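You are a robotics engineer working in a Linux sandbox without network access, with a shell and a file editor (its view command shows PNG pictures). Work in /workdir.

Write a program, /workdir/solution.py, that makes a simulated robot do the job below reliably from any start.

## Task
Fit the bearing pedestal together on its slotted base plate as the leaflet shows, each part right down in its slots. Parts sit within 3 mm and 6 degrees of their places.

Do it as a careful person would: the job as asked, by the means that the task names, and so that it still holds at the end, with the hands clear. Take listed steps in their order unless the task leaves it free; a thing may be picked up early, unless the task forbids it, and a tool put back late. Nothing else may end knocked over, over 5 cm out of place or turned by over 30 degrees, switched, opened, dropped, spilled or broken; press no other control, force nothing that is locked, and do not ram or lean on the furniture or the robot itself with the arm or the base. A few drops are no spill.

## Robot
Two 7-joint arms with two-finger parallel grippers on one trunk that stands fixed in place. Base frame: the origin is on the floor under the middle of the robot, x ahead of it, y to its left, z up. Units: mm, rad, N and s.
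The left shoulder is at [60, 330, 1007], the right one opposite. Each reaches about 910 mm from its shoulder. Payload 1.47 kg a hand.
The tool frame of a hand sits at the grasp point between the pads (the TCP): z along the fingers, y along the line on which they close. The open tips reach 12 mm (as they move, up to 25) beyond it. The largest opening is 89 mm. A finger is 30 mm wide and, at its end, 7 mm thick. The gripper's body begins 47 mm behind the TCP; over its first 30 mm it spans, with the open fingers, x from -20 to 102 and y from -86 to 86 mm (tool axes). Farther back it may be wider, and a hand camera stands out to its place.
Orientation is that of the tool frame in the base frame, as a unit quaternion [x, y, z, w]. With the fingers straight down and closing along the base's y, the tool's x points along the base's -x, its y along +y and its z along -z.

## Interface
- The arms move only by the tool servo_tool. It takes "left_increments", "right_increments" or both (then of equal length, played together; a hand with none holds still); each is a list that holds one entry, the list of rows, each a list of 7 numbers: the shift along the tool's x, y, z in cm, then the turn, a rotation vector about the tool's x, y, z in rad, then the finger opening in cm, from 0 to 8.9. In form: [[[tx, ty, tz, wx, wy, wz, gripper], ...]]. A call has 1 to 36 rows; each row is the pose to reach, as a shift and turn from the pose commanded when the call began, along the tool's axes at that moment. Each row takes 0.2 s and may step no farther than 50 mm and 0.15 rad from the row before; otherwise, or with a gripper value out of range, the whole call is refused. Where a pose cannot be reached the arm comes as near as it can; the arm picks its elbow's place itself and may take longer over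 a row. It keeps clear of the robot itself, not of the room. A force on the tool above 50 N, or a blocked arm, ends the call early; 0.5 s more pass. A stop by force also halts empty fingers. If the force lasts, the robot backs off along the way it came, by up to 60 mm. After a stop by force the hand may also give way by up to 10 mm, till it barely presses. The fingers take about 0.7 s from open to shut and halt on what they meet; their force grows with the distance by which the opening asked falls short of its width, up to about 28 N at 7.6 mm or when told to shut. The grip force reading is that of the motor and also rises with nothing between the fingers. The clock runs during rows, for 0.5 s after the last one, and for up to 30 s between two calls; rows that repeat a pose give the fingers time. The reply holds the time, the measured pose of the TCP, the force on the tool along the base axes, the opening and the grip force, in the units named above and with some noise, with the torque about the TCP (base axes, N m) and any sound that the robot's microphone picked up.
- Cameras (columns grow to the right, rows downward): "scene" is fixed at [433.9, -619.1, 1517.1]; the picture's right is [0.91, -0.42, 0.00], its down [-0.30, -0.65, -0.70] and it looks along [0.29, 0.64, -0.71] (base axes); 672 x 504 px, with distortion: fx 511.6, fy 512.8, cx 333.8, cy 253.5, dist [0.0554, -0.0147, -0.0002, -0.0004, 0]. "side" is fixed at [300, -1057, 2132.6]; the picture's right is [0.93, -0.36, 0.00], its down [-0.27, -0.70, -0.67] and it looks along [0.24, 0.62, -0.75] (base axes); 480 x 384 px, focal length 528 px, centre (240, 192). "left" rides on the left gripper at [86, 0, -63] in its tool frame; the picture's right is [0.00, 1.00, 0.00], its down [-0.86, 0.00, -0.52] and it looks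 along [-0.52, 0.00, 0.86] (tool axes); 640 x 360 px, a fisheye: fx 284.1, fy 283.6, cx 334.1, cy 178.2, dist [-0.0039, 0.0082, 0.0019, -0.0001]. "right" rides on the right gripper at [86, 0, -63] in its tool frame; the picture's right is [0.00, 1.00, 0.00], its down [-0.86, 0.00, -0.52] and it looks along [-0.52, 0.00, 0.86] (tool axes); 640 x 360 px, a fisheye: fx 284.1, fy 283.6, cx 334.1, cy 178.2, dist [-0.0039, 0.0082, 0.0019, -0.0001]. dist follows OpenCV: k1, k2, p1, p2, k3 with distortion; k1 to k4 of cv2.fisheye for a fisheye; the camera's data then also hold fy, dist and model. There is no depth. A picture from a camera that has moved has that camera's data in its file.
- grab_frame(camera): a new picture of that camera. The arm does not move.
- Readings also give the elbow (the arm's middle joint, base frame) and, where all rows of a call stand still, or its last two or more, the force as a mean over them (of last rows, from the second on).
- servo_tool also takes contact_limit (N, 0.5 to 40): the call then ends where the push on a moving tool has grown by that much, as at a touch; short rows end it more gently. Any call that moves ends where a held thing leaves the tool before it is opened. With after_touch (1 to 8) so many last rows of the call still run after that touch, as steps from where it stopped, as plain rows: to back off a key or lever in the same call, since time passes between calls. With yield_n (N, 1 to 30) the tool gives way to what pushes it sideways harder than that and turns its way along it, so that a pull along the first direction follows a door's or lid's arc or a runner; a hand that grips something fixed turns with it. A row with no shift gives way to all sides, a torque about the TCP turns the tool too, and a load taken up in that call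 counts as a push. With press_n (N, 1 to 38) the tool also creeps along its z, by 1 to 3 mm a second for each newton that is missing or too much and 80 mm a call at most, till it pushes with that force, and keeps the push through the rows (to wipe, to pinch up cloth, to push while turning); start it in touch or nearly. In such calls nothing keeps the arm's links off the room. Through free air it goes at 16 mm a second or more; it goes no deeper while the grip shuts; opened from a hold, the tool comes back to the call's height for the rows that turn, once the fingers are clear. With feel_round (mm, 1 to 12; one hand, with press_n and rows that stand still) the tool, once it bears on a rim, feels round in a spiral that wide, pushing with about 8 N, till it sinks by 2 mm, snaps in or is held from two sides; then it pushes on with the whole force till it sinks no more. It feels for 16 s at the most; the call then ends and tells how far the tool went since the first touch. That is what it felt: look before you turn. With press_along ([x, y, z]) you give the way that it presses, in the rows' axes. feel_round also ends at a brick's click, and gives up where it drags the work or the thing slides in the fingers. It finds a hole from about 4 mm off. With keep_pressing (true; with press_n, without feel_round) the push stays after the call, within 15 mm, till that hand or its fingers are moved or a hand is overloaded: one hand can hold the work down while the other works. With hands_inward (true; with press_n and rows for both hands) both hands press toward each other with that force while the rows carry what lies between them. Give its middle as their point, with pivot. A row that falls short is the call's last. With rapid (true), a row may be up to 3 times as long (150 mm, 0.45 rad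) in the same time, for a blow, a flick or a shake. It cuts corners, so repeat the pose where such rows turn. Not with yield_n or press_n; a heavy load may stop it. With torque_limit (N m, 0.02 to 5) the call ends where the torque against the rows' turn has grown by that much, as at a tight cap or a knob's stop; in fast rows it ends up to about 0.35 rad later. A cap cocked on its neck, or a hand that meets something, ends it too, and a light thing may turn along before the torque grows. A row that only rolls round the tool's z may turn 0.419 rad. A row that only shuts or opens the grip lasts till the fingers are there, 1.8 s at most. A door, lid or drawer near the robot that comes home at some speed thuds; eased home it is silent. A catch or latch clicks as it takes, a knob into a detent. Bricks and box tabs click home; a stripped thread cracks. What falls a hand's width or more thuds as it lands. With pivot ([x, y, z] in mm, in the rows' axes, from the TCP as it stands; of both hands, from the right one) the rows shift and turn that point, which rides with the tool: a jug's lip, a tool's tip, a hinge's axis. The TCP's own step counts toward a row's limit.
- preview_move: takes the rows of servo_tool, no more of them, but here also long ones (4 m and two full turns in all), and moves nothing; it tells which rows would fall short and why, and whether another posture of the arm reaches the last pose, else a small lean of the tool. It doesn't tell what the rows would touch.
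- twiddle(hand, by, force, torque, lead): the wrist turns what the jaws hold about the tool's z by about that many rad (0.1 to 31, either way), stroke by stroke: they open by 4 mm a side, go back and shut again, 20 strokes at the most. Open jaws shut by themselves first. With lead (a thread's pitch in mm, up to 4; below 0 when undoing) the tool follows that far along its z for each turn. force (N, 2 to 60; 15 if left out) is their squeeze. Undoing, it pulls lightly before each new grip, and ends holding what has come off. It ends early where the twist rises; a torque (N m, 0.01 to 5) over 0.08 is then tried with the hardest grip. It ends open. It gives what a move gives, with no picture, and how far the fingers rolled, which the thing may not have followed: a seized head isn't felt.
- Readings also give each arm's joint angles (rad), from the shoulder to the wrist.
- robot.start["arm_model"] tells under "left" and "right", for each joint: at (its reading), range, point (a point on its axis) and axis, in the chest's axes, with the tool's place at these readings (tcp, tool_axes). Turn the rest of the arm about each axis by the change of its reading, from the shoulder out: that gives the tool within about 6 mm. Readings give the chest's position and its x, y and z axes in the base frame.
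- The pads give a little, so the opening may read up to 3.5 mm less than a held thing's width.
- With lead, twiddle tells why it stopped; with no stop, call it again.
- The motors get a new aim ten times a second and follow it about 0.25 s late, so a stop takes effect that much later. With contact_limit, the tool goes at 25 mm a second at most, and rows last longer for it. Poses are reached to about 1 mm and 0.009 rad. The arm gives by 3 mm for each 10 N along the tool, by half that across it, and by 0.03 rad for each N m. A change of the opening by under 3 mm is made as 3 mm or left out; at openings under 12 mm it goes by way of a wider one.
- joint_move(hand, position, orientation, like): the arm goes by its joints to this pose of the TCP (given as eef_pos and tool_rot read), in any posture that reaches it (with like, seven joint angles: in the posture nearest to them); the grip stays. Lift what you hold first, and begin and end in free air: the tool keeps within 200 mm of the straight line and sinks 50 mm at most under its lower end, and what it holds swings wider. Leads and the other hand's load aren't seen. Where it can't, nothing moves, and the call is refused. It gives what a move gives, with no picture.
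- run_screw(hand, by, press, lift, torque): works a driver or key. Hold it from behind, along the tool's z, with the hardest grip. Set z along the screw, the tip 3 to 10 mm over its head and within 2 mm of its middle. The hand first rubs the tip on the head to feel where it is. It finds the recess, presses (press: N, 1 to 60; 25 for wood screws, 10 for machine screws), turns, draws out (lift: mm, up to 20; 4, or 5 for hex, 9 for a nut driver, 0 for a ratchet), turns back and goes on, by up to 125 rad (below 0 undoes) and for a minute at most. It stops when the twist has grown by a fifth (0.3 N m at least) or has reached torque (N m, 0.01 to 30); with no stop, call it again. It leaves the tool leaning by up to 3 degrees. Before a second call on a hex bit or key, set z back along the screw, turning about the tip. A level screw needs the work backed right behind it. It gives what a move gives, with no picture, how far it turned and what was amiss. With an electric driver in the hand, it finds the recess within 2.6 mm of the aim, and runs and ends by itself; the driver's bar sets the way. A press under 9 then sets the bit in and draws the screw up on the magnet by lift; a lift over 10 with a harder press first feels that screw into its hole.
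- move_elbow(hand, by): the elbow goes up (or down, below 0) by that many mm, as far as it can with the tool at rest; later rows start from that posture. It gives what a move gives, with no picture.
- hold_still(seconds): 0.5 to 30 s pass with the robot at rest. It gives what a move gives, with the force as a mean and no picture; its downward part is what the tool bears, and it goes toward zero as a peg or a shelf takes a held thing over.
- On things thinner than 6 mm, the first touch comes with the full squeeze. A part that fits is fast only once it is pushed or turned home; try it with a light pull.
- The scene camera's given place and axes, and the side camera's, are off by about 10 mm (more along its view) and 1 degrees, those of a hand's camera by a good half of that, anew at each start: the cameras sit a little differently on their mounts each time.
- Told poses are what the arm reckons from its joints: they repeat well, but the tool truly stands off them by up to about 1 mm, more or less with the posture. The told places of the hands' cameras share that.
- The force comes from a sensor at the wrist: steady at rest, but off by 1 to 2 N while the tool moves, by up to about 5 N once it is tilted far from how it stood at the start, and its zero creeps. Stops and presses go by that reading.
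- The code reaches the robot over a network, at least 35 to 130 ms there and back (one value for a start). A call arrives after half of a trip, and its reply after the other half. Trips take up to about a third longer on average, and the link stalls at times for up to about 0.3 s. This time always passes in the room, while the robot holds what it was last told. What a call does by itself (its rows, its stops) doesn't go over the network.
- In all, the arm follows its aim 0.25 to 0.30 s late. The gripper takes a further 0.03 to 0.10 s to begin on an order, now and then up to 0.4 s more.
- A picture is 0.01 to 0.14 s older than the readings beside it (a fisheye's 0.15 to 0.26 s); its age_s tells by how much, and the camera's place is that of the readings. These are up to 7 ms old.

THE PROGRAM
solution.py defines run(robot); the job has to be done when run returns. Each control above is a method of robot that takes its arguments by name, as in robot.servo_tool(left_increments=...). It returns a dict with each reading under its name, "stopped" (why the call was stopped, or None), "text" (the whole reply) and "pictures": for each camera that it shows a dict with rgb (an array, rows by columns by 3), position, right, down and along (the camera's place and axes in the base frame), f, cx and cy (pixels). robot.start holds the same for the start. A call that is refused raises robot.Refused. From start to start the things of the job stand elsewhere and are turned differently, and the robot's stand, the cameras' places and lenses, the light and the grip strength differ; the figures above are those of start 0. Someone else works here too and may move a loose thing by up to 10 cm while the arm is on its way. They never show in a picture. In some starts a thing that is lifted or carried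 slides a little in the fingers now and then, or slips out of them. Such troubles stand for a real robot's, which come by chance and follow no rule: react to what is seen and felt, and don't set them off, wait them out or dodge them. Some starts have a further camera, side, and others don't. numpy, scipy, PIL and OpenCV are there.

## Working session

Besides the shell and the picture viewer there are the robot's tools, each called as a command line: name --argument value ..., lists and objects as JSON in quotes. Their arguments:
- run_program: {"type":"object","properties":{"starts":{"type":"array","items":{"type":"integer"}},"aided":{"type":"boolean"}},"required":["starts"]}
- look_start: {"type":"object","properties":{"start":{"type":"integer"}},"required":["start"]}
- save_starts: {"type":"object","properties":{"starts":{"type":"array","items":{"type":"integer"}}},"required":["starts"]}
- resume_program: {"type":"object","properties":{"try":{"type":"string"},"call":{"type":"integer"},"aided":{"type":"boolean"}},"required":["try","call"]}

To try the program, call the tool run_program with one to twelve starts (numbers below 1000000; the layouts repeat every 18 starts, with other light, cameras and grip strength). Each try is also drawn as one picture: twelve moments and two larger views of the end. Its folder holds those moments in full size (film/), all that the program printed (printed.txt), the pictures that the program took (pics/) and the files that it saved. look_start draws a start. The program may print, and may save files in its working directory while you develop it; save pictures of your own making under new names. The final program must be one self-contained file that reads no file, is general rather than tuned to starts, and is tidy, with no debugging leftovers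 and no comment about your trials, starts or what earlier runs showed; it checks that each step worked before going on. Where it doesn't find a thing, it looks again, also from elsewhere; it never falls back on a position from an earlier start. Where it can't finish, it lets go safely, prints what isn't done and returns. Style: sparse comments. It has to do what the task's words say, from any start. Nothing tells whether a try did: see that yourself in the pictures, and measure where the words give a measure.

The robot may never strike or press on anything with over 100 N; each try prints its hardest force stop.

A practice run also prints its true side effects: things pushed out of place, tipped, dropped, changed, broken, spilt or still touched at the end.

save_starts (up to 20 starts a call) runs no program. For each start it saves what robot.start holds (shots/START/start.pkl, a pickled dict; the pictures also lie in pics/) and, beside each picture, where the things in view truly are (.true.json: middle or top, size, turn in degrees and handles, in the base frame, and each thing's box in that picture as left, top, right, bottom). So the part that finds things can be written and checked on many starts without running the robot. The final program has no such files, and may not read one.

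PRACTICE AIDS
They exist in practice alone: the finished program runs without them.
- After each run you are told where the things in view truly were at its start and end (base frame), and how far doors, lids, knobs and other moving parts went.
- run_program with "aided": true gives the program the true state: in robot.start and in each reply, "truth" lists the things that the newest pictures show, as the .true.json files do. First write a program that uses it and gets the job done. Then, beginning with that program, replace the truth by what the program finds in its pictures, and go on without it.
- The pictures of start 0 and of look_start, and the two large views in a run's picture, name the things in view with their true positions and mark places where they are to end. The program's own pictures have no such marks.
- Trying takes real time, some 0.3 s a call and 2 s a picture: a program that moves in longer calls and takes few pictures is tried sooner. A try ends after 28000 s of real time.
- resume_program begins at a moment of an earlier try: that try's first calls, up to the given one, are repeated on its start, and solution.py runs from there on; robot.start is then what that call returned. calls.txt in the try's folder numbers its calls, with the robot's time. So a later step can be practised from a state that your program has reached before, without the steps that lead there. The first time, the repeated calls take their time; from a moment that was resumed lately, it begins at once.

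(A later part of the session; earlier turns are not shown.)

View /workdir/pics/gr.png

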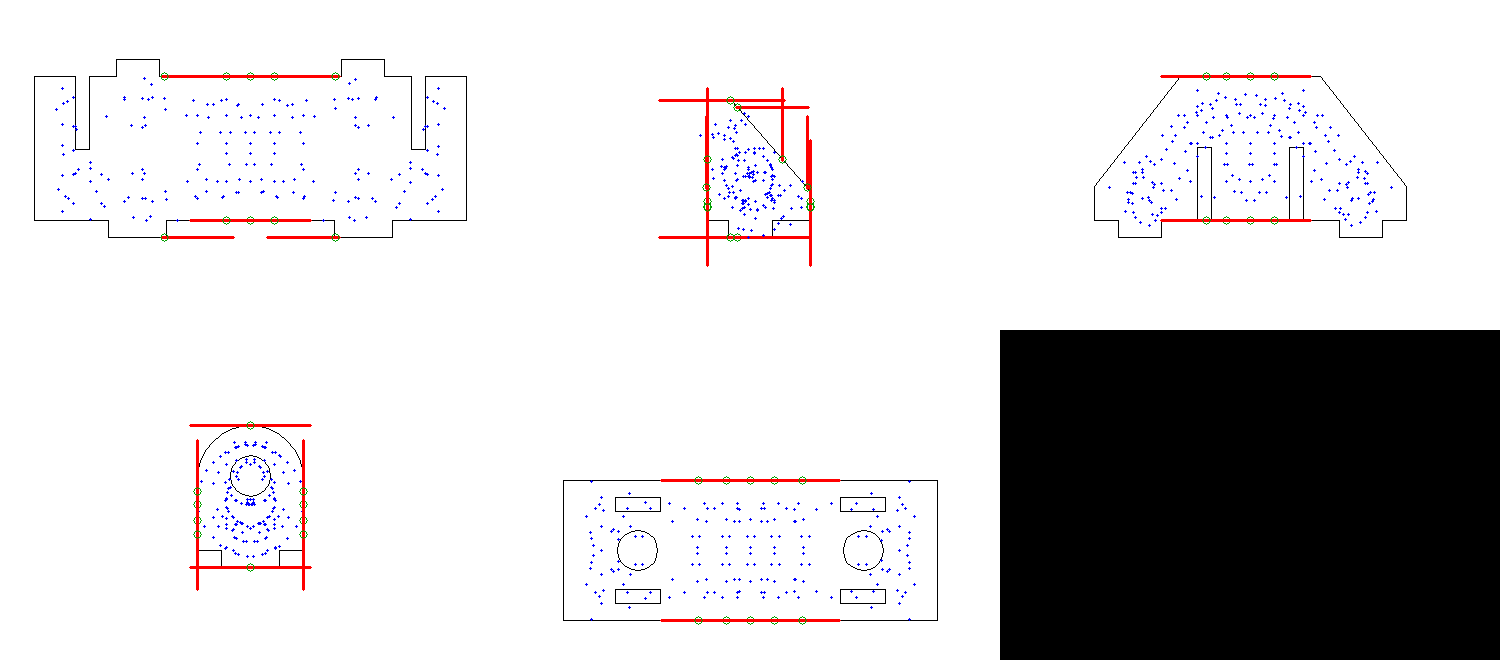

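```bash
cd /workdir; ls; wc -l src/*; cat mk.sh; cat src/a_geom.py src/b_parts.py
```

```text
dev
dump.py
mk.sh
old
pics
runs
shots
solution.py
src
start0
  182 src/a_geom.py
  150 src/b_parts.py
  253 src/c_view.py
  159 src/d_scene.py
  196 src/e_hand.py
  167 src/f_plan.py
  335 src/g_job.py
 1442 total
#!/bin/sh
cd /workdir; cat src/a_geom.py src/b_parts.py src/c_view.py src/d_scene.py src/e_hand.py src/f_plan.py src/g_job.py $1 > solution.py; python -m pyflakes solution.py 2>/dev/null; python -c "import ast;ast.parse(open('solution.py').read())"; wc -l solution.py
import collections
import functools
import itertools

import cv2
import numpy as np
from scipy import ndimage
from scipy.optimize import least_squares
from scipy.spatial import cKDTree
from scipy.spatial.transform import Rotation

X, Y, Z = np.eye(3)
HANDS = ("left", "right")


# ---------------------------------------------------------------- frames

def rot(axis, angle):
    return Rotation.from_rotvec(np.asarray(axis, float) * angle).as_matrix()


def frame(p=(0, 0, 0), R=np.eye(3)):
    T = np.eye(4)
    T[:3, :3], T[:3, 3] = R, p
    return T


def flat(x, y, z, yaw=0.0):
    return frame((x, y, z), rot(Z, yaw))


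def inv(T):
    return frame(-T[:3, :3].T @ T[:3, 3], T[:3, :3].T)


def apply(T, points):
    return points @ T[:3, :3].T + T[:3, 3]


def shifted(T, d):
    return frame(T[:3, 3] + d, T[:3, :3])


def twist(v):
    return frame(v[:3], Rotation.from_rotvec(v[3:]).as_matrix())


def untwist(T):
    return np.r_[T[:3, 3], Rotation.from_matrix(T[:3, :3]).as_rotvec()]


def heading(T):
    return np.arctan2(T[1, 0], T[0, 0])


def unit(v):
    return v / (np.linalg.norm(v, axis=-1, keepdims=True) + 1e-12)


def square(R):
    u, _, vt = np.linalg.svd(R)
    return u @ vt


def levelled(T):
    return flat(*T[:3, 3], heading(T))


def apart(A, B, arm=60.0):
    """How far two poses differ, with a turn counted at this arm's length."""
    way = untwist(inv(A) @ B)
    return np.hypot(np.linalg.norm(way[:3]), arm * np.linalg.norm(way[3:]))


def pointing(azimuth, lean=0.0):
    """Fingers down with the camera behind them as seen along the azimuth, then leaned that way."""
    return rot(Z, azimuth) @ rot(Y, -lean) @ np.diag([-1.0, 1.0, -1.0])


# ---------------------------------------------------------------- shapes

def rect(x, y, dx, dy):
    return np.array([x, y]) + np.array([(-1, -1), (1, -1), (1, 1), (-1, 1)]) * [dx / 2, dy / 2]


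def arc(x, y, r, n=24, start=0.0, end=None):
    a = np.linspace(start, 2 * np.pi if end is None else end, n, endpoint=end is not None)
    return np.c_[x + r * np.cos(a), y + r * np.sin(a)]


def mirrored(half):
    return np.array(list(half) + [(-x, y) for x, y in reversed(half)], float)


def moved_edges(rows, T):
    return np.c_[apply(T, rows[:, :3]), (rows[:, 3:12].reshape(-1, 3, 3) @ T[:3, :3].T).reshape(-1, 9), rows[:, 12]]


UPRIGHT = frame(R=rot(X, np.pi / 2))


class Prism:
    """An outline with holes, drawn out along its z from low to high; place sets it in its shape."""

    def __init__(self, outline, low, high, holes=(), place=np.eye(4)):
        self.low, self.high, self.place = low, high, place
        self.loops = []
        for i, loop in enumerate([outline, *holes]):
            loop = np.asarray(loop, float)
            turning = cv2.contourArea(loop.astype(np.float32), True)
            self.loops.append(loop if (turning > 0) == (i == 0) else loop[::-1])
        self.corner = self.loops[0].min(0) - 30
        size = np.ceil((self.loops[0].max(0) + 30 - self.corner) * 4).astype(int)
        solid = np.zeros(size[::-1], np.uint8)
        cv2.fillPoly(solid, [np.round((k - self.corner) * 64).astype(np.int32) for k in self.loops], 1, shift=4)
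        outside = cv2.distanceTransform(1 - solid, cv2.DIST_L2, 5)
        inside = cv2.distanceTransform(solid, cv2.DIST_L2, 5)
        self.field = (outside - inside + solid) / 4
        self.box = np.r_[self.loops[0].min(0), low], np.r_[self.loops[0].max(0), high]

    def distance(self, p):
        size = np.array(self.field.shape[::-1]) - 1
        cell = (p[..., :2] - self.corner) * 4
        kept = np.clip(cell, 0, size)
        i = (kept + 0.5).astype(int)
        across = self.field[i[..., 1], i[..., 0]] + np.abs(cell - kept).max(-1) / 4
        along = np.maximum(self.low - p[..., 2], p[..., 2] - self.high)
        return np.where((across > 0) & (along > 0), np.hypot(across, along), np.maximum(across, along))

    def hides(self, p, eye):
        d = eye - p
        d[np.abs(d) < 1e-6] = 1e-6
        a, b = (self.box[0] - p) / d, (self.box[1] - p) / d
        enter, leave = np.maximum(np.minimum(a, b).max(1), 0), np.minimum(np.maximum(a, b).min(1), 1)
        hit = leave > enter
        if hit.any():
            t = enter[hit, None] + (leave - enter)[hit, None] * np.linspace(0.01, 0.99, 20) ** 2
            hit[hit] = (self.distance(p[hit, None] + t[..., None] * d[hit, None]) < -0.05).any(1)
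        return hit

    def edges(self, step):
        """Rows of point, tangent, the two face normals and whether it only shows as an outline."""
        rows = []
        for loop in self.loops:
            ends = np.roll(loop, -1, 0)
            tangents = np.c_[unit(ends - loop), np.zeros(len(loop))]
            normals = np.cross(tangents, Z)
            for a, b, t, n, before in zip(loop, ends, tangents, normals, np.roll(normals, 1, 0)):
                count = max(1, int(np.linalg.norm(b - a) / step + 0.4))
                for s in (np.arange(count) + 0.5) / count:
                    rows.append([*(a + s * (b - a)), self.high, *t, *Z, *n, 0])
                    rows.append([*(a + s * (b - a)), self.low, *t, *-Z, *n, 0])
                count = max(1, int((self.high - self.low) / step + 0.4))
                for s in (np.arange(count) + 0.5) / count:
                    rows.append([*a, self.low + s * (self.high - self.low), *Z, *n, *before, n @ before > 0.9])
        return moved_edges(np.array(rows, float), self.place)


class Shape:
    def __init__(self, *prisms, step=3.0):
        self.prisms = prisms
        self.edges = np.vstack([p.edges(step) for p in prisms])
        self.points = self.edges[:, :3]
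        self.middle, self.half = (self.points.max(0) + self.points.min(0)) / 2, np.ptp(self.points, axis=0) / 2

    def distance(self, points):
        return np.min([p.distance(apply(inv(p.place), points)) for p in self.prisms], 0)

    def hides(self, points, eye):
        return np.any([p.hides(apply(inv(p.place), points), apply(inv(p.place), eye)) for p in self.prisms], 0)


class Group:
    """Shapes that stand at fixed places in one frame."""

    def __init__(self, members):
        self.members = members
        self.edges = np.vstack([moved_edges(shape.edges, at) for shape, at in members])
        self.points = self.edges[:, :3]

    def hides(self, points, eye):
        return np.any([shape.hides(apply(inv(at), points), apply(inv(at), eye)) for shape, at in self.members], 0)


# ---------------------------------------------------------------- the parts, their boards and the gripper

def plate(outline, holes=()):
    return Shape(Prism(outline, -2.5, 2.5, holes, UPRIGHT), step=2.5)


def tab(x, length):
    return [(x - length / 2, 0), (x - length / 2, -7), (x + length / 2, -7), (x + length / 2, 0)]


def fourfold(make):
    return [make(a, b) for a in (1, -1) for b in (1, -1)]


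BASE = Shape(Prism(rect(0, 0, 260, 160), -8, 0, [
    rect(116, 0, 5.6, 24.6), rect(-116, 0, 5.6, 24.6),
    *fourfold(lambda a, b: rect(47 * a, 19 * b, 24.6, 5.6)),
    *fourfold(lambda a, b: rect(24 * a, 40 * b, 5.6, 18.6)),
    *fourfold(lambda a, b: rect(70 * a, 46 * b, 5.6, 18.6)),
    *fourfold(lambda a, b: arc(108 * a, 58 * b, 6.6, 16))]), step=4)
WEB = plate(mirrored([*tab(47, 24), (90, 0), (90, 60), (72.9, 60), (72.9, 29.7), (67.1, 29.7), (67.1, 60),
                      (56, 60), (56, 67), (38, 67), (38, 60)]))
RIB = plate(mirrored([(16.1, 0), (16.1, 30.3), (21.9, 30.3), (21.9, 0), *tab(46, 18), (65, 0), (65, 14), (29, 60)]))
GUSSET = plate([(-18, 0), *tab(0, 18), (25, 0), (25, 12), (-8, 50), (-18, 50)])
LUG = plate([(-22, 0), *tab(0, 24), (22, 0), *arc(0, 30, 22, 17, 0, np.pi)], [arc(0, 31, 8.5, 16)])
TOP = Shape(Prism(rect(0, 0, 156, 58), -8, 0, [
    arc(47, 0, 8.4, 20), arc(-47, 0, 8.4, 20), *fourfold(lambda a, b: rect(47 * a, 19 * b, 18.8, 5.8))]))
BOSS = Shape(Prism(arc(0, 0, 13), 0, 18, [arc(0, 0, 5, 16)]), Prism(arc(0, 0, 8, 16), -5.6, 0),
             Prism(arc(0, 0, 6.6, 12), -7, -5.6))
LARGE_BOARD = Shape(Prism(rect(0, 0, 230, 170), -18, 0, [arc(30, -52, 8.5, 16), arc(85, -52, 8.5, 16)]), step=5)
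SMALL_BOARD = Shape(Prism(rect(0, 0, 230, 150), -18, 0), step=5)
REST = Shape(Prism(rect(66, 0, 16, 70), -16, 0), Prism(rect(-66, 0, 16, 70), -16, 0), Prism(rect(0, 0, 116, 16), -16, -7))
REST_OUTLINE = mirrored([(58, -8), (58, -35), (74, -35), (74, 35), (58, 35), (58, 8)])
LEAFLET = Shape(Prism([(0, 0), (130, 0), (130, 265)], -210, 210, place=UPRIGHT), step=12)

NOMINAL_MOUNT = frame((86.1, 0, -63.4), rot(Y, -0.5437) @ rot(Z, np.pi / 2))


def tip_depth(opening):
    return np.interp(opening, [0, 12, 26, 40, 58, 70, 89], [23.6, 24.3, 24.4, 23.3, 20.6, 17.6, 11.6])


def finger_boxes(opening):
    tip, inner = tip_depth(opening), opening / 2
    right = [((-15, inner, tip - 39), (15, inner + 7, tip)),
             ((-8, inner + 7, tip - 39), (8, inner + 14, tip - 9)),
             ((-14, inner + 1, tip - 52), (14, inner + 22, tip - 39)),
             ((-13, inner - 5, -47), (13, inner + 46, tip - 52))]
    flip = np.array([1, -1, 1])
    boxes = [(np.array(a, float), np.array(b, float)) for a, b in right]
    boxes += [(a * flip, b * flip) for a, b in boxes]
    return [(np.minimum(a, b), np.maximum(a, b)) for a, b in boxes]


@functools.cache
def gripper(opening):
    """Points on the gripper's skin, and the room that each should keep."""
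    body = [((-22, -52, -77), (32, 52, -47)), ((-38, -52, -170), (38, 52, -77)), ((-57, -30, -120), (-30, 30, -82)),
            ((32, -22, -110), (73, 22, -72)), ((73, -22, -98), (110, 22, -62)), ((-50, -50, -300), (50, 50, -170))]
    boxes = [(box, 5, 0.6) for box in finger_boxes(opening)] + [(box, 15, 7.0) for box in body]
    points, margins = [], []
    for (low, high), step, margin in boxes:
        axes = [np.linspace(a, b, int(np.ceil((b - a) / step)) + 1) for a, b in zip(low, high)]
        grid = np.stack(np.meshgrid(*axes, indexing="ij"), -1).reshape(-1, 3)
        points.append(grid[((grid == low) | (grid == high)).any(1)])
        margins.append(np.full(len(points[-1]), margin))
    return np.vstack(points), np.concatenate(margins)


# A grasp's pose is that of the tool in the frame of the part.
Grasp = collections.namedtuple("Grasp", "pose width opening cost")


def grasp_at(tip, R, width, opening, cost):
    return Grasp(frame(tip - tip_depth(width) * R[:, 2], R), width, opening, cost)


def from_above(lows, offsets, leans, width, opening, yaws=(0, 180)):
    """Grasps by the height of the fingers' lowest corner, an offset, a lean in the pads' plane and a turn."""
    grasps = []
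    leans = np.radians(sorted({sign * lean for lean in leans for sign in (1, -1)}))
    for low, x, lean, yaw in itertools.product(lows, offsets, leans, np.radians(yaws)):
        cos = np.cos(lean)
        upright, lying = 15 * (cos - np.cos(2 * lean)), 10.5 - 15 * abs(cos)
        for ahead in [upright] * int(cos > 0.4) + [lying] * int(cos < 0.8):
            tip = rot(Z, yaw) @ [np.sign(lean) * ahead, 0, low + 15 * abs(np.sin(lean))] + x * X
            cost = 0.6 * lows.index(low) + abs(x - offsets[0]) / 12 + 3 * abs(lean) + (ahead != upright)
            grasps.append(grasp_at(tip, pointing(yaw, lean), width, opening, cost))
    return grasps


def from_all_sides(prism):
    """Grasps of a plate, however it lies: by its faces, and across its edges."""
    solid = np.argwhere(prism.field < 0)[::40, ::-1] / 4 + prism.corner
    centre, loop = solid.mean(0), prism.loops[0]
    rim = np.vstack([np.linspace(a, b, 2 + int(np.linalg.norm(b - a))) for a, b in zip(loop, np.roll(loop, -1, 0))])
    middle, thickness = np.r_[centre, (prism.low + prism.high) / 2], prism.high - prism.low
    grasps = []
    for angle, offset in itertools.product(np.radians(np.arange(0, 360, 15)), (0, 10, -10, 22, -22, 45, -45)):
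        along, across = rot(Z, angle)[:, :2].T
        side, ahead = ((rim - centre) @ np.c_[across[:2], along[:2]]).T
        strip = np.abs(side - offset) < 15
        if np.sum(np.abs(side - offset) < 5) < 2:
            continue
        near, far = ahead[strip].min(), ahead[strip].max()
        for depth, flip in itertools.product((28, 16), (1, -1)):
            tip = middle + offset * across + (near + depth) * along
            if prism.distance(tip - 7 * along) < -1.5:
                cost = 2 + abs(offset) / 15 + (28 - depth) / 10 + max(0, -near - depth) / 40
                grasps.append(grasp_at(tip, np.c_[flip * np.cross(Z, along), flip * Z, along], thickness, thickness + 11, cost))
        one, other = side[strip & (ahead < near + 0.3)], side[strip & (ahead > far - 0.3)]
        shared = min(one.max(), other.max()) - max(one.min(), other.min())
        if far - near > 78 or shared < -2 or max(np.ptp(one), np.ptp(other)) < 7 or abs(offset) > 30:
            continue
        contact = (min(one.max(), other.max()) + max(one.min(), other.min())) / 2
        for face, lean, short in itertools.product((1, -1), np.radians([0, 20, -20, 40, -40]), (0.9, 2.2)):
            R = rot(along, lean) @ np.c_[face * np.cross(Z, along), along, -face * Z]
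            corner = -15 * np.sign(R[2, 0] * face) * R[:, 0] if lean else np.zeros(3)
            tip = middle + (contact if lean else offset) * across + (near + far) / 2 * along - corner
            cost = 2 + abs(contact) / 15 + 4 * abs(lean) + short + max(0, 12 - shared) / 12
            grasps.append(grasp_at(tip + face * (short - thickness / 2) * Z, R, round(far - near), round(far - near) + 8, cost))
    return [g._replace(pose=prism.place @ g.pose) for g in grasps]


class Kind:
    """One step of the leaflet: a sort of part, its places on the base plate, and the ways to hold it."""

    def __init__(self, name, shape, places, grasps, turns=2, entry=7, aside=0):
        self.name, self.shape, self.places, self.grasps, self.entry, self.aside = name, shape, places, grasps, entry, aside
        self.turns = [flat(0, 0, 0, 2 * np.pi * i / turns) for i in range(turns)]
        self.plain = min(grasps, key=lambda g: g.cost).pose

    def all_grasps(self):
        return self.grasps + (from_all_sides(self.shape.prisms[0]) if self.shape is not BOSS else [])


QUARTER = np.pi / 2
WEBS = Kind("web", WEB, [flat(0, y, 0) for y in (19, -19)], from_above([30], [0, 12, -12], [0, 10, 20, 30], 5, 24))
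GUSSETS = Kind("gusset", GUSSET, fourfold(lambda a, b: flat(24 * a, 40 * b, 0, b * QUARTER)),
               from_above([14, 22], [2, 6], [0, 10, 20], 5, 20), turns=1, aside=3)
RIBS = Kind("rib", RIB, [flat(x, 0, 0, QUARTER) for x in (70, -70)], from_above([36, 46], [0], [0, 5], 5, 22), entry=60)
LUGS = Kind("lug", LUG, [flat(x, 0, 0, QUARTER) for x in (116, -116)], from_above([22, 32], [0], [0, 10, 20, 30], 5, 18))
TOPS = Kind("top plate", TOP, [flat(0, 0, 68)], from_above([-6.6, -5, -3.6, -2.6], [0, 12, -12, 24, -24], [0, 10, 20], 58, 66))
BOSSES = Kind("boss", BOSS, [flat(x, 0, 68) for x in (47, -47)],
              from_above([4, 2], [0], range(0, 136, 15), 26, 40, range(0, 360, 15)), turns=12)
KINDS = [WEBS, GUSSETS, RIBS, LUGS, TOPS, BOSSES]
DRAGGING = from_above([12, 22, 32], [0], [0, 10, 20], 5, 18)
```

```bash
cd /workdir; cat src/c_view.py src/d_scene.py
```

```text
# ---------------------------------------------------------------- pictures

def lookup(image, uv):
    return cv2.remap(np.float32(image), np.float32(uv), None, cv2.INTER_LINEAR)


def edge_gaps(image):
    """For each of eight directions, how many pixels away the next edge is."""
    image = cv2.GaussianBlur(np.float32(image), (0, 0), 0.8)
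    gx, gy = (cv2.Sobel(image, cv2.CV_32F, *d) for d in ((1, 0), (0, 1)))
    edges = cv2.Canny(gx.astype(np.int16), gy.astype(np.int16), 18, 36, L2gradient=True) > 0
    turn = np.arctan2(2 * (gx * gy).sum(2), (gx * gx - gy * gy).sum(2))
    return np.array([cv2.distanceTransform(np.uint8(~edges | (np.cos(turn - k * np.pi / 4) < 0.75)), cv2.DIST_L2, 3)
                     .clip(0, 30).astype(np.float16) for k in range(8)])


def direction(u, v):
    return np.round(np.arctan2(v, u) * 8 / np.pi).astype(int) % 8


class View:
    """A hand camera's picture, with the pose of the tool and the opening when it was taken."""

    def __init__(self, picture, tcp, opening, hand):
        self.picture, self.opening, self.hand = picture, opening, hand
        axes = square(np.c_[picture["right"], picture["down"], picture["along"]])
        self.tool = frame(tcp, axes @ NOMINAL_MOUNT[:3, :3].T)
        self.image = np.ascontiguousarray(picture["rgb"], np.uint8)
        self.height, self.width = self.image.shape[:2]

    @property
    def pose(self):
        return self.tool @ self.hand.mount

    def project(self, points):
        c = self.picture
        q = apply(inv(self.pose), points)
        r = np.hypot(q[..., 0], q[..., 1]) + 1e-9
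        angle = np.minimum(np.arctan2(r, q[..., 2]), 1.6)
        scale = angle * np.polyval([*c["dist"][3::-1], 1], angle ** 2) / r
        return q[..., :2] * scale[..., None] * [c["f"], c["fy"]] + [c["cx"], c["cy"]]

    def mask(self):
        """0 at the rim of the picture, 1 on the fingers, 2 elsewhere."""
        v, u = np.mgrid[:self.height, :self.width]
        fingers = np.zeros(u.shape, np.uint8)
        for low, high in finger_boxes(self.opening):
            corners = np.array(list(itertools.product(*zip(low - 1.0, high + 1.0))))
            hull = cv2.convexHull(self.project(apply(self.tool, corners)).round().astype(np.int32))
            cv2.fillConvexPoly(fingers, hull, 1)
        mask = (np.hypot(u - self.picture["cx"], v - self.picture["cy"]) < 1.08 * self.picture["f"]) * (2 - fingers)
        mask[:3] = mask[-3:] = mask[:, :3] = mask[:, -3:] = 0
        return mask

    def clear(self, uv, before_fingers=0):
        i = np.clip(uv + 0.5, 0, [self.width - 1, self.height - 1]).astype(int)
        return self.mask[i[..., 1], i[..., 0]] + before_fingers >= 2

    def shows(self, points):
        x, y, z = apply(inv(self.tool), points).T
        return self.clear(self.project(points), (x > 15.5) & (z < 100) & (np.abs(y) < self.opening / 2 + 3))

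    def outlines(self):
        return edge_gaps(self.image)

    def stuff(self):
        """Three layers that tell where the picture has the colour of the table's top, of wood and of steel."""
        logs = np.log(cv2.GaussianBlur(np.float32(self.image), (0, 0), 1.0) + 4)
        tint = logs[..., ::2] - logs[..., 1:2]
        lit = tint[self.image.max(2) > 40]
        tint -= np.median(lit[lit[:, 0] < np.percentile(lit[:, 0], 30)], 0)
        bare, blue = np.linalg.norm(tint, axis=2) < 0.13, tint[..., 1] > 0
        return np.dstack([bare, ~bare & ~blue, ~bare & blue])

    def trace(self, shape, pose, others=()):
        """The shape's edge points that can be seen, their pixels, and the normals there."""
        e, eye = shape.edges, apply(inv(pose), self.pose[:3, 3])
        sight = unit(eye - e[:, :3])
        one, two = (sight * e[:, 6:9]).sum(1), (sight * e[:, 9:12]).sum(1)
        e = e[(np.maximum(one, two) > 0) & ((e[:, 12] == 0) | (one * two < 0))]
        e = e[self.shows(apply(pose, e[:, :3]))]
        lifted = e[:, :3] + 0.4 * (e[:, 6:9] + e[:, 9:12])
        seen = ~shape.hides(lifted, eye)
        lifted = apply(pose, lifted)
        for other, at in others:
            if seen.any():
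                seen[seen] = ~other.hides(apply(inv(at), lifted[seen]), apply(inv(at), self.pose[:3, 3]))
        e = e[seen]
        uv = self.project(apply(pose, e[:, :3]))
        along = self.project(apply(pose, e[:, :3] + e[:, 3:6])) - uv
        long = np.linalg.norm(along, axis=1) * np.linalg.norm(e[:, :3] - eye, axis=1) > 0.15 * self.picture["f"]
        return e[long, :3], uv[long], unit(along[long, ::-1] * [1, -1])

    def crossings(self, uv, normal, reach):
        """Offsets along the normals at which the picture has an edge, and each edge's contrast."""
        s = np.arange(-reach - 1, reach + 1.1, 0.5)
        line = uv[:, None] + s[:, None] * normal[:, None]
        side = (normal[:, ::-1] * [1, -1])[:, None]
        linear = cv2.LUT(self.image, np.linspace(0, 1, 256, dtype=np.float32) ** 2.2)
        profile = sum(cv2.remap(linear, np.float32(line + k * side), None, cv2.INTER_CUBIC) for k in (-1, 0, 1)) / 3
        slope = np.linalg.norm(profile[:, 2:] - profile[:, :-2], axis=2)
        a, b, c = slope[:, :-2], slope[:, 1:-1], slope[:, 2:]
        contrast = b / (np.linalg.norm(profile[:, 2:-2], axis=2) + 0.01) ** 0.55
        offset = s[2:-2] + 0.25 * (a - c) / np.minimum(a - 2 * b + c, -1e-9)
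        peak = (b >= a) & (b > c) & (contrast > 0.02)
        return np.where(peak, offset, 99.0), np.where(peak, contrast, 0.0)

    def slopes(self, points, pose):
        """How the pixels move with a small twist of the pose."""
        steps = np.r_[0.1, 0.1, 0.1, 1e-3, 1e-3, 1e-3]
        uv = self.project(apply(pose, points))
        return np.stack([(self.project(apply(pose @ twist(d), points)) - uv) / s
                         for d, s in zip(np.diag(steps), steps)], -1)


class Fit:
    """A pose, the share of the shape's visible edge points that lie on edges there, and how many are visible."""

    def __init__(self, pose, share=0.0, count=0):
        self.pose, self.share, self.count = pose, share, count
        self.merit = (share - 0.25) * np.sqrt(count)


def agreement(shape, pose, views, others=()):
    hits = []
    for view in views:
        _, uv, normal = view.trace(shape, pose, others)
        u, v = np.round(uv).astype(int).T
        hits.extend(view.outlines[direction(*normal.T), v, u] < 1.2)
    return Fit(pose, np.mean(hits), len(hits)) if len(hits) >= 12 else Fit(pose)


def search(shape, pose, views, spans, others=(), cell=1.5, keep=1):
    """The poses on a grid of twists (half widths in spans) whose edges lie best on the pictures' edges."""
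    arms = [np.linalg.norm(np.cross(shape.points, axis), axis=1).max() for axis in (X, Y, Z)]
    steps = cell * np.r_[1, 1, 1, 1.4 / np.array(arms)]
    axes = [np.arange(-round(w / s), round(w / s) + 1) * s for w, s in zip(spans, steps)]
    grid = np.stack(np.meshgrid(*axes, indexing="ij"), -1).reshape(-1, 6)
    turns = Rotation.from_rotvec(grid[:, 3:]).as_matrix()
    score, total = np.zeros(len(grid)), 0
    for view in views:
        points, _, normal = view.trace(shape, pose, others)
        if len(points) < 8:
            continue
        some = np.random.default_rng(0).permutation(len(points))[:120]
        points, normal = points[some], normal[some]
        way = direction(*normal.T)
        blur = max(1.2, 0.7 * cell * view.picture["f"] / np.linalg.norm(view.pose[:3, 3] - pose[:3, 3]))
        for part in np.array_split(np.arange(len(grid)), 1 + len(grid) // 2000):
            uv = view.project(apply(pose, points @ turns[part].transpose(0, 2, 1) + grid[part, None, :3]))
            i = np.clip(uv + 0.5, 0, [view.width - 1, view.height - 1]).astype(int)
            gap = view.outlines[way, i[..., 1], i[..., 0]].astype(np.float32)
            score[part] += np.exp(-0.5 * (gap / blur) ** 2).sum(1)
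        total += len(points)
    score -= 1e-4 * max(total, 1) * np.linalg.norm(grid / steps, axis=1)
    block = score.reshape([len(a) for a in axes])
    peaks = np.flatnonzero(block == ndimage.maximum_filter(block, 3))
    return [pose @ twist(grid[i]) for i in peaks[np.argsort(-score[peaks])[:keep]]]


def fit(shape, pose, views, slack, others=(), reaches=(4, 2.5, 1.5), prior=None):
    """Draws the shape's edges onto the pictures' edges; slack is how far each twist from the prior may go."""
    prior = pose if prior is None else prior
    stiffness = np.diag(1 / np.square(slack))
    for reach in reaches:
        rows = []
        for view in views:
            points, uv, normal = view.trace(shape, pose, others)
            if len(points):
                rows.append((np.einsum("ni,nij->nj", normal, view.slopes(points, pose)), *view.crossings(uv, normal, reach)))
        if sum(len(r[0]) for r in rows) < 12:
            return Fit(pose)
        J, offsets, contrast = (np.concatenate(r) for r in zip(*rows))
        trust = contrast / (contrast + 0.08)
        away, d, n = untwist(inv(prior) @ pose), np.zeros(6), np.arange(len(J))
        for width in np.geomspace(reach * 0.6, max(0.3, reach * 0.2), 8):
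            miss = offsets - (J @ d)[:, None]
            weights = trust / (1 + (miss / width) ** 2) ** 2
            best = weights.argmax(1)
            miss, w = miss[n, best], weights[n, best]
            weight = J.T @ (J * w[:, None])
            d += np.linalg.solve(weight + stiffness, J.T @ (w * miss) - stiffness @ (away + d))
        pose = pose @ twist(d)
    return agreement(shape, pose, views, others)


CELL = 2.5
GRID = np.stack(np.meshgrid(np.arange(300, 1100, CELL), np.arange(-720, 800, CELL), indexing="ij"), -1)


def cells(xy):
    return np.clip(np.round((xy - GRID[0, 0]) / CELL).astype(np.int32), 0, np.array(GRID.shape[:2]) - 1)


class Chart:
    """The table from above, put together from several views."""
    MARGIN = 100
    BARE, WOOD, STEEL = 8, 9, 10

    def __init__(self, views, table):
        self.views, self.table, self.levels = views, table, {}

    def level(self, height):
        """At this height above the table: eight layers of edges by their direction, and the three colours."""
        if height not in self.levels:
            points = np.dstack([GRID, np.full(GRID.shape[:2], self.table + height)])
            total, seen = 0.0, 1e-3
            for view in self.views:
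                sight, uv = view.pose[:3, 3] - points, view.project(points)
                weight = np.float32(view.clear(uv) * sight[..., 2] ** 4 * 1e5 / (sight ** 2).sum(-1) ** 3)
                weight = cv2.erode(weight, np.ones((3, 3), np.uint8))
                edges = np.exp(-0.5 * (np.float32(edge_gaps(lookup(view.image, uv))) / 1.2) ** 2)
                total = total + np.r_[edges, lookup(view.stuff, uv).transpose(2, 0, 1)] * weight
                seen = seen + weight
            self.levels[height] = total / seen
        return self.levels[height]

    def outline(self):
        _, labels = cv2.connectedComponents(cv2.erode(np.uint8(self.level(0)[self.BARE] > 0.6), np.ones((5, 5), np.uint8)))
        large = np.flatnonzero(np.bincount(labels.ravel())[1:] > 0.02 * labels.size) + 1
        return cv2.convexHull(np.float32(GRID[np.isin(labels, large)]))[:, 0]

    def match(self, loops, height, filling, yaws, keep):
        """Poses at this height at which the closed outlines lie on edges and the first one holds the filling."""
        edges = Prism(loops[0], 0, 1, loops[1:]).edges(4.0)
        edges = edges[edges[:, 8] > 0.5]
        edges = edges[np.linspace(0, len(edges) - 1, min(len(edges), 120)).astype(int)]
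        inner = np.array([p for p in np.random.default_rng(0).uniform(loops[0].min(0), loops[0].max(0), (80, 2))
                          if cv2.pointPolygonTest(np.float32(loops[0]), tuple(p), False) > 0])[:30]
        layers = np.pad(np.float32([*self.level(height)[:8], filling]), [(0, 0), (self.MARGIN,) * 2, (self.MARGIN,) * 2])
        rows, columns = filling.shape
        best, turn = np.zeros((2, rows, columns), np.float32)

        def mean(channels, points):
            total = np.zeros((rows, columns), np.float32)
            for k, (i, j) in zip(channels, np.round(points / CELL).astype(int) + self.MARGIN):
                total += layers[k, i:i + rows, j:j + columns]
            return total / len(points)

        for yaw in yaws:
            R = rot(Z, yaw)[:2, :2]
            normals = edges[:, 9:11] @ R.T
            score = mean(direction(normals[:, 1], normals[:, 0]), edges[:, :2] @ R.T) * mean([8] * len(inner), inner @ R.T) ** 2
            turn[score > best] = yaw
            best = np.maximum(best, score)
        peaks = np.argwhere((best == ndimage.maximum_filter(best, 9)) & (best > 0.03))
        peaks = peaks[np.argsort(-best[tuple(peaks.T)])[:keep]]
        return [flat(*GRID[i, j], self.table + height, turn[i, j]) for i, j in peaks]


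# ---------------------------------------------------------------- the things on the table

FLAT_SLACK = [10, 10, 1.5, 0.004, 0.004, 0.05]
FREE_SLACK = [10, 10, 10, 0.3, 0.3, 0.2]
HALF_TURN = flat(0, 0, 0, np.pi)
LYING = frame(R=rot(Y, QUARTER)) @ frame(-5.5 * Z)


class Thing:
    """at is its pose in the frame of its holder (a board, the base plate or a hand), or else on the table."""

    def __init__(self, name, shape, at=None, holder=None, kind=None):
        self.name, self.shape, self.at, self.holder, self.kind = name, shape, at, holder, kind

    @property
    def pose(self):
        return self.at if self.holder is None else self.holder.pose @ self.at

    def put(self, pose, holder=None):
        self.at, self.holder = pose if holder is None else inv(holder.pose) @ pose, holder


class Scene:
    def __init__(self):
        def part(kind, at=None, holder=None):
            return Thing(kind.name, kind.shape, at, holder, kind)

        self.table, self.outline = 740.0, None
        self.base, self.top, self.bosses = Thing("base plate", BASE), part(TOPS), [part(BOSSES), part(BOSSES)]
        self.large, self.small = Thing("large board", LARGE_BOARD), Thing("small board", SMALL_BOARD)
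        self.rest, self.leaflet = Thing("plate rest", REST), Thing("leaflet", LEAFLET)
        self.things = [
            self.leaflet, self.base, self.large, self.small, self.top, self.rest, *self.bosses,
            *(part(WEBS, flat(0, y, 0), self.large) for y in (58, 8)),
            *(part(LUGS, flat(x, -52, 0, QUARTER), self.large) for x in (-80, -30)),
            *(part(RIBS, flat(x, 0, 0, QUARTER), self.small) for x in (-92, -40)),
            *(part(GUSSETS, flat(x, 40 * s, 0, s * QUARTER), self.small) for x in (20, 80) for s in (1, -1))]

    def parts(self, holder):
        return [t for t in self.things if t.holder is holder]

    def whole(self, thing):
        return Group([(thing.shape, np.eye(4)), *((part.shape, part.at) for part in self.parts(thing))])

    def known(self, *but):
        """The things whose place is known, but for these and what they hold."""
        return [t for t in self.things if t not in but and t.holder not in but
                and t.at is not None and (t.holder is None or t.holder.pose is not None)]

    def around(self, *but):
        return [(t.shape, t.pose) for t in self.known(*but)]

    def loose(self):
        return [t for t in self.known() if t.kind and t.holder is None]

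    def sits(self, part, place):
        return part.holder is self.base and np.linalg.norm(part.at[:3, 3] - place[:3, 3]) < 2.5

    def waiting(self, kind):
        return [t for t in self.things if t.kind is kind and not any(self.sits(t, p) for p in kind.places)]

    def open_places(self, kind):
        return [p for p in kind.places if not any(self.sits(t, p) for t in self.things)]

    def gap(self, points, things):
        """How far each point is from the table and these things."""
        gaps = points[..., 2] - self.table
        for thing in things:
            local = apply(inv(thing.pose), points)
            near = (np.abs(local - thing.shape.middle) < thing.shape.half + 15).all(-1)
            if near.any():
                gaps[near] = np.minimum(gaps[near], thing.shape.distance(local[near]))
        return gaps

    def relief(self, placed):
        """How high these shapes stand above the table at each cell."""
        heights = np.zeros(GRID.shape[:2], np.float32)
        solids = [apply(pose @ p.place, np.array([(*xy, z) for xy in p.loops[0] for z in (p.low, p.high)]))
                  for shape, pose in placed for p in shape.prisms]
        for points in sorted(solids, key=lambda p: p[:, 2].max()):
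            cv2.fillConvexPoly(heights, cv2.convexHull(cells(points[:, :2])[:, ::-1].copy()), points[:, 2].max() - self.table)
        return heights

    def vacancy(self, placed):
        """A function that tells how far places are from these shapes, as seen from above."""
        gaps = cv2.distanceTransform(np.uint8(self.relief(placed) == 0), cv2.DIST_L2, 5) * CELL
        return lambda xy: gaps[tuple(np.moveaxis(cells(xy), -1, 0))]

    def on_table(self, xy):
        """How far inside the table's rim these places are."""
        inward = unit(np.roll(self.outline, -1, 0) - self.outline) @ [[0, 1], [-1, 0]]
        return (xy @ inward.T - (self.outline * inward).sum(1)).min(-1)

    def match(self, thing, pose, views, spans, slack, cell=1.5):
        shape, others = self.whole(thing), self.around(thing)
        return fit(shape, search(shape, pose, views, spans, others, cell)[0], views, slack, others)

    def best_views(self, views, pose, count):
        """The nearest views of this place, all by one hand."""
        def remoteness(view):
            sight = view.pose[:3, 3] - pose[:3, 3]
            return np.linalg.norm(sight) / unit(sight)[2]

        corners = pose[:3, 3] + np.c_[rect(0, 0, 24, 24), np.zeros(4)]
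        views = sorted((v for v in views if v.shows(corners).all()), key=remoteness)
        by_hand = [[v for v in views if v.hand is hand][:count] for hand in dict.fromkeys(v.hand for v in views)]
        return max(by_hand, key=lambda some: sum(1 / remoteness(v) for v in some), default=[])

    def guesses(self, thing, chart):
        half, loops = np.radians(np.arange(0, 180, 2.5)), thing.shape.prisms[0].loops
        inside = self.on_table(GRID) > -40
        if thing is not self.leaflet and self.leaflet.at is not None:
            x, y = ((GRID - self.leaflet.at[:2, 3]) @ self.leaflet.at[:2, :2]).transpose(2, 0, 1)
            inside &= (x < -4) | (np.abs(y) > 215 + 0.5 * x)

        def match(outlines, height, colour, yaws, keep, allowed=True, anyway=0):
            return chart.match(outlines, height, chart.level(height)[colour] * inside * allowed + anyway, yaws, keep)

        if thing is self.leaflet:
            return match([rect(10, 0, 20, 420)], 0, Chart.STEEL, np.radians(np.arange(-45, 46, 1.5)), 6)
        if thing is self.base:
            return [pose @ turn for pose in match(loops, 8, Chart.STEEL, half, 3) for turn in (np.eye(4), HALF_TURN)
                    if turn is not HALF_TURN or self.parts(thing)]
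        if thing in (self.large, self.small):
            return [shifted(pose, Z) @ turn for pose in match(loops[:1], 17, Chart.WOOD, half, 3) for turn in (np.eye(4), HALF_TURN)]
        if thing is self.top:
            return [pose for height in (8, 17, 25) for pose in match(loops, height, Chart.STEEL, half, 2)]
        relief = self.relief(self.around(thing))
        if thing is self.rest:
            under_top = self.relief([(t.shape, t.pose) for t in self.known() if t is self.top]) > 0
            return [shifted(pose, -Z) for pose in match([REST_OUTLINE], 17, Chart.WOOD, half, 4, relief == 0, 0.7 * under_top)]
        found = []
        for ground, lower, upper in ((0, 17, 25), (8, 17, 33), (18, 33, 43)):
            free = ndimage.binary_erosion(np.abs(relief - ground) < 3)
            found += [shifted(pose, -18 * Z) for pose in match(loops, upper, Chart.STEEL, [0.0], 4, free)]
            found += [flat(*pose[:2, 3], self.table + ground + 13, yaw) @ LYING
                      for pose in match(loops[:1], lower, Chart.STEEL, [0.0], 2, free) for yaw in 2 * half[::9]]
        return found

    def settle(self, thing, pose, views, span):
        """Fits the thing to the views, starting within span of this pose."""
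        if thing is self.top:
            return self.match(thing, pose, views, [span, span, 5, 0.42, 0.18, 0.05], FREE_SLACK, 2.5)
        if thing.shape is not BOSS:
            return self.match(thing, pose, views, [span, span, 0, 0, 0, 0.05], FLAT_SLACK, 2.0)
        if pose[2, 2] > 0.5:
            return self.match(thing, pose, views, [span, span, 0, 0, 0, 0], [5, 5, 1, 0.02, 0.02, 0.01])
        return self.match(thing, pose, views, [0, span, span, 0.4, 0, 0], [1, 5, 5, 0.3, 0.02, 0.01])

    def find(self, thing, chart):
        """Looks for the thing all over the chart; tells whether it is there."""
        span, least = 5 if thing.kind else 10, 50 if thing is self.leaflet else 110
        fits = [self.settle(thing, pose, self.best_views(chart.views, pose, 3), span) for pose in self.guesses(thing, chart)]
        best = max((f for f in fits if f.count > least), key=lambda f: f.merit, default=Fit(None))
        if best.share > 0.45:
            thing.put(best.pose)
        return best.share > 0.45
```

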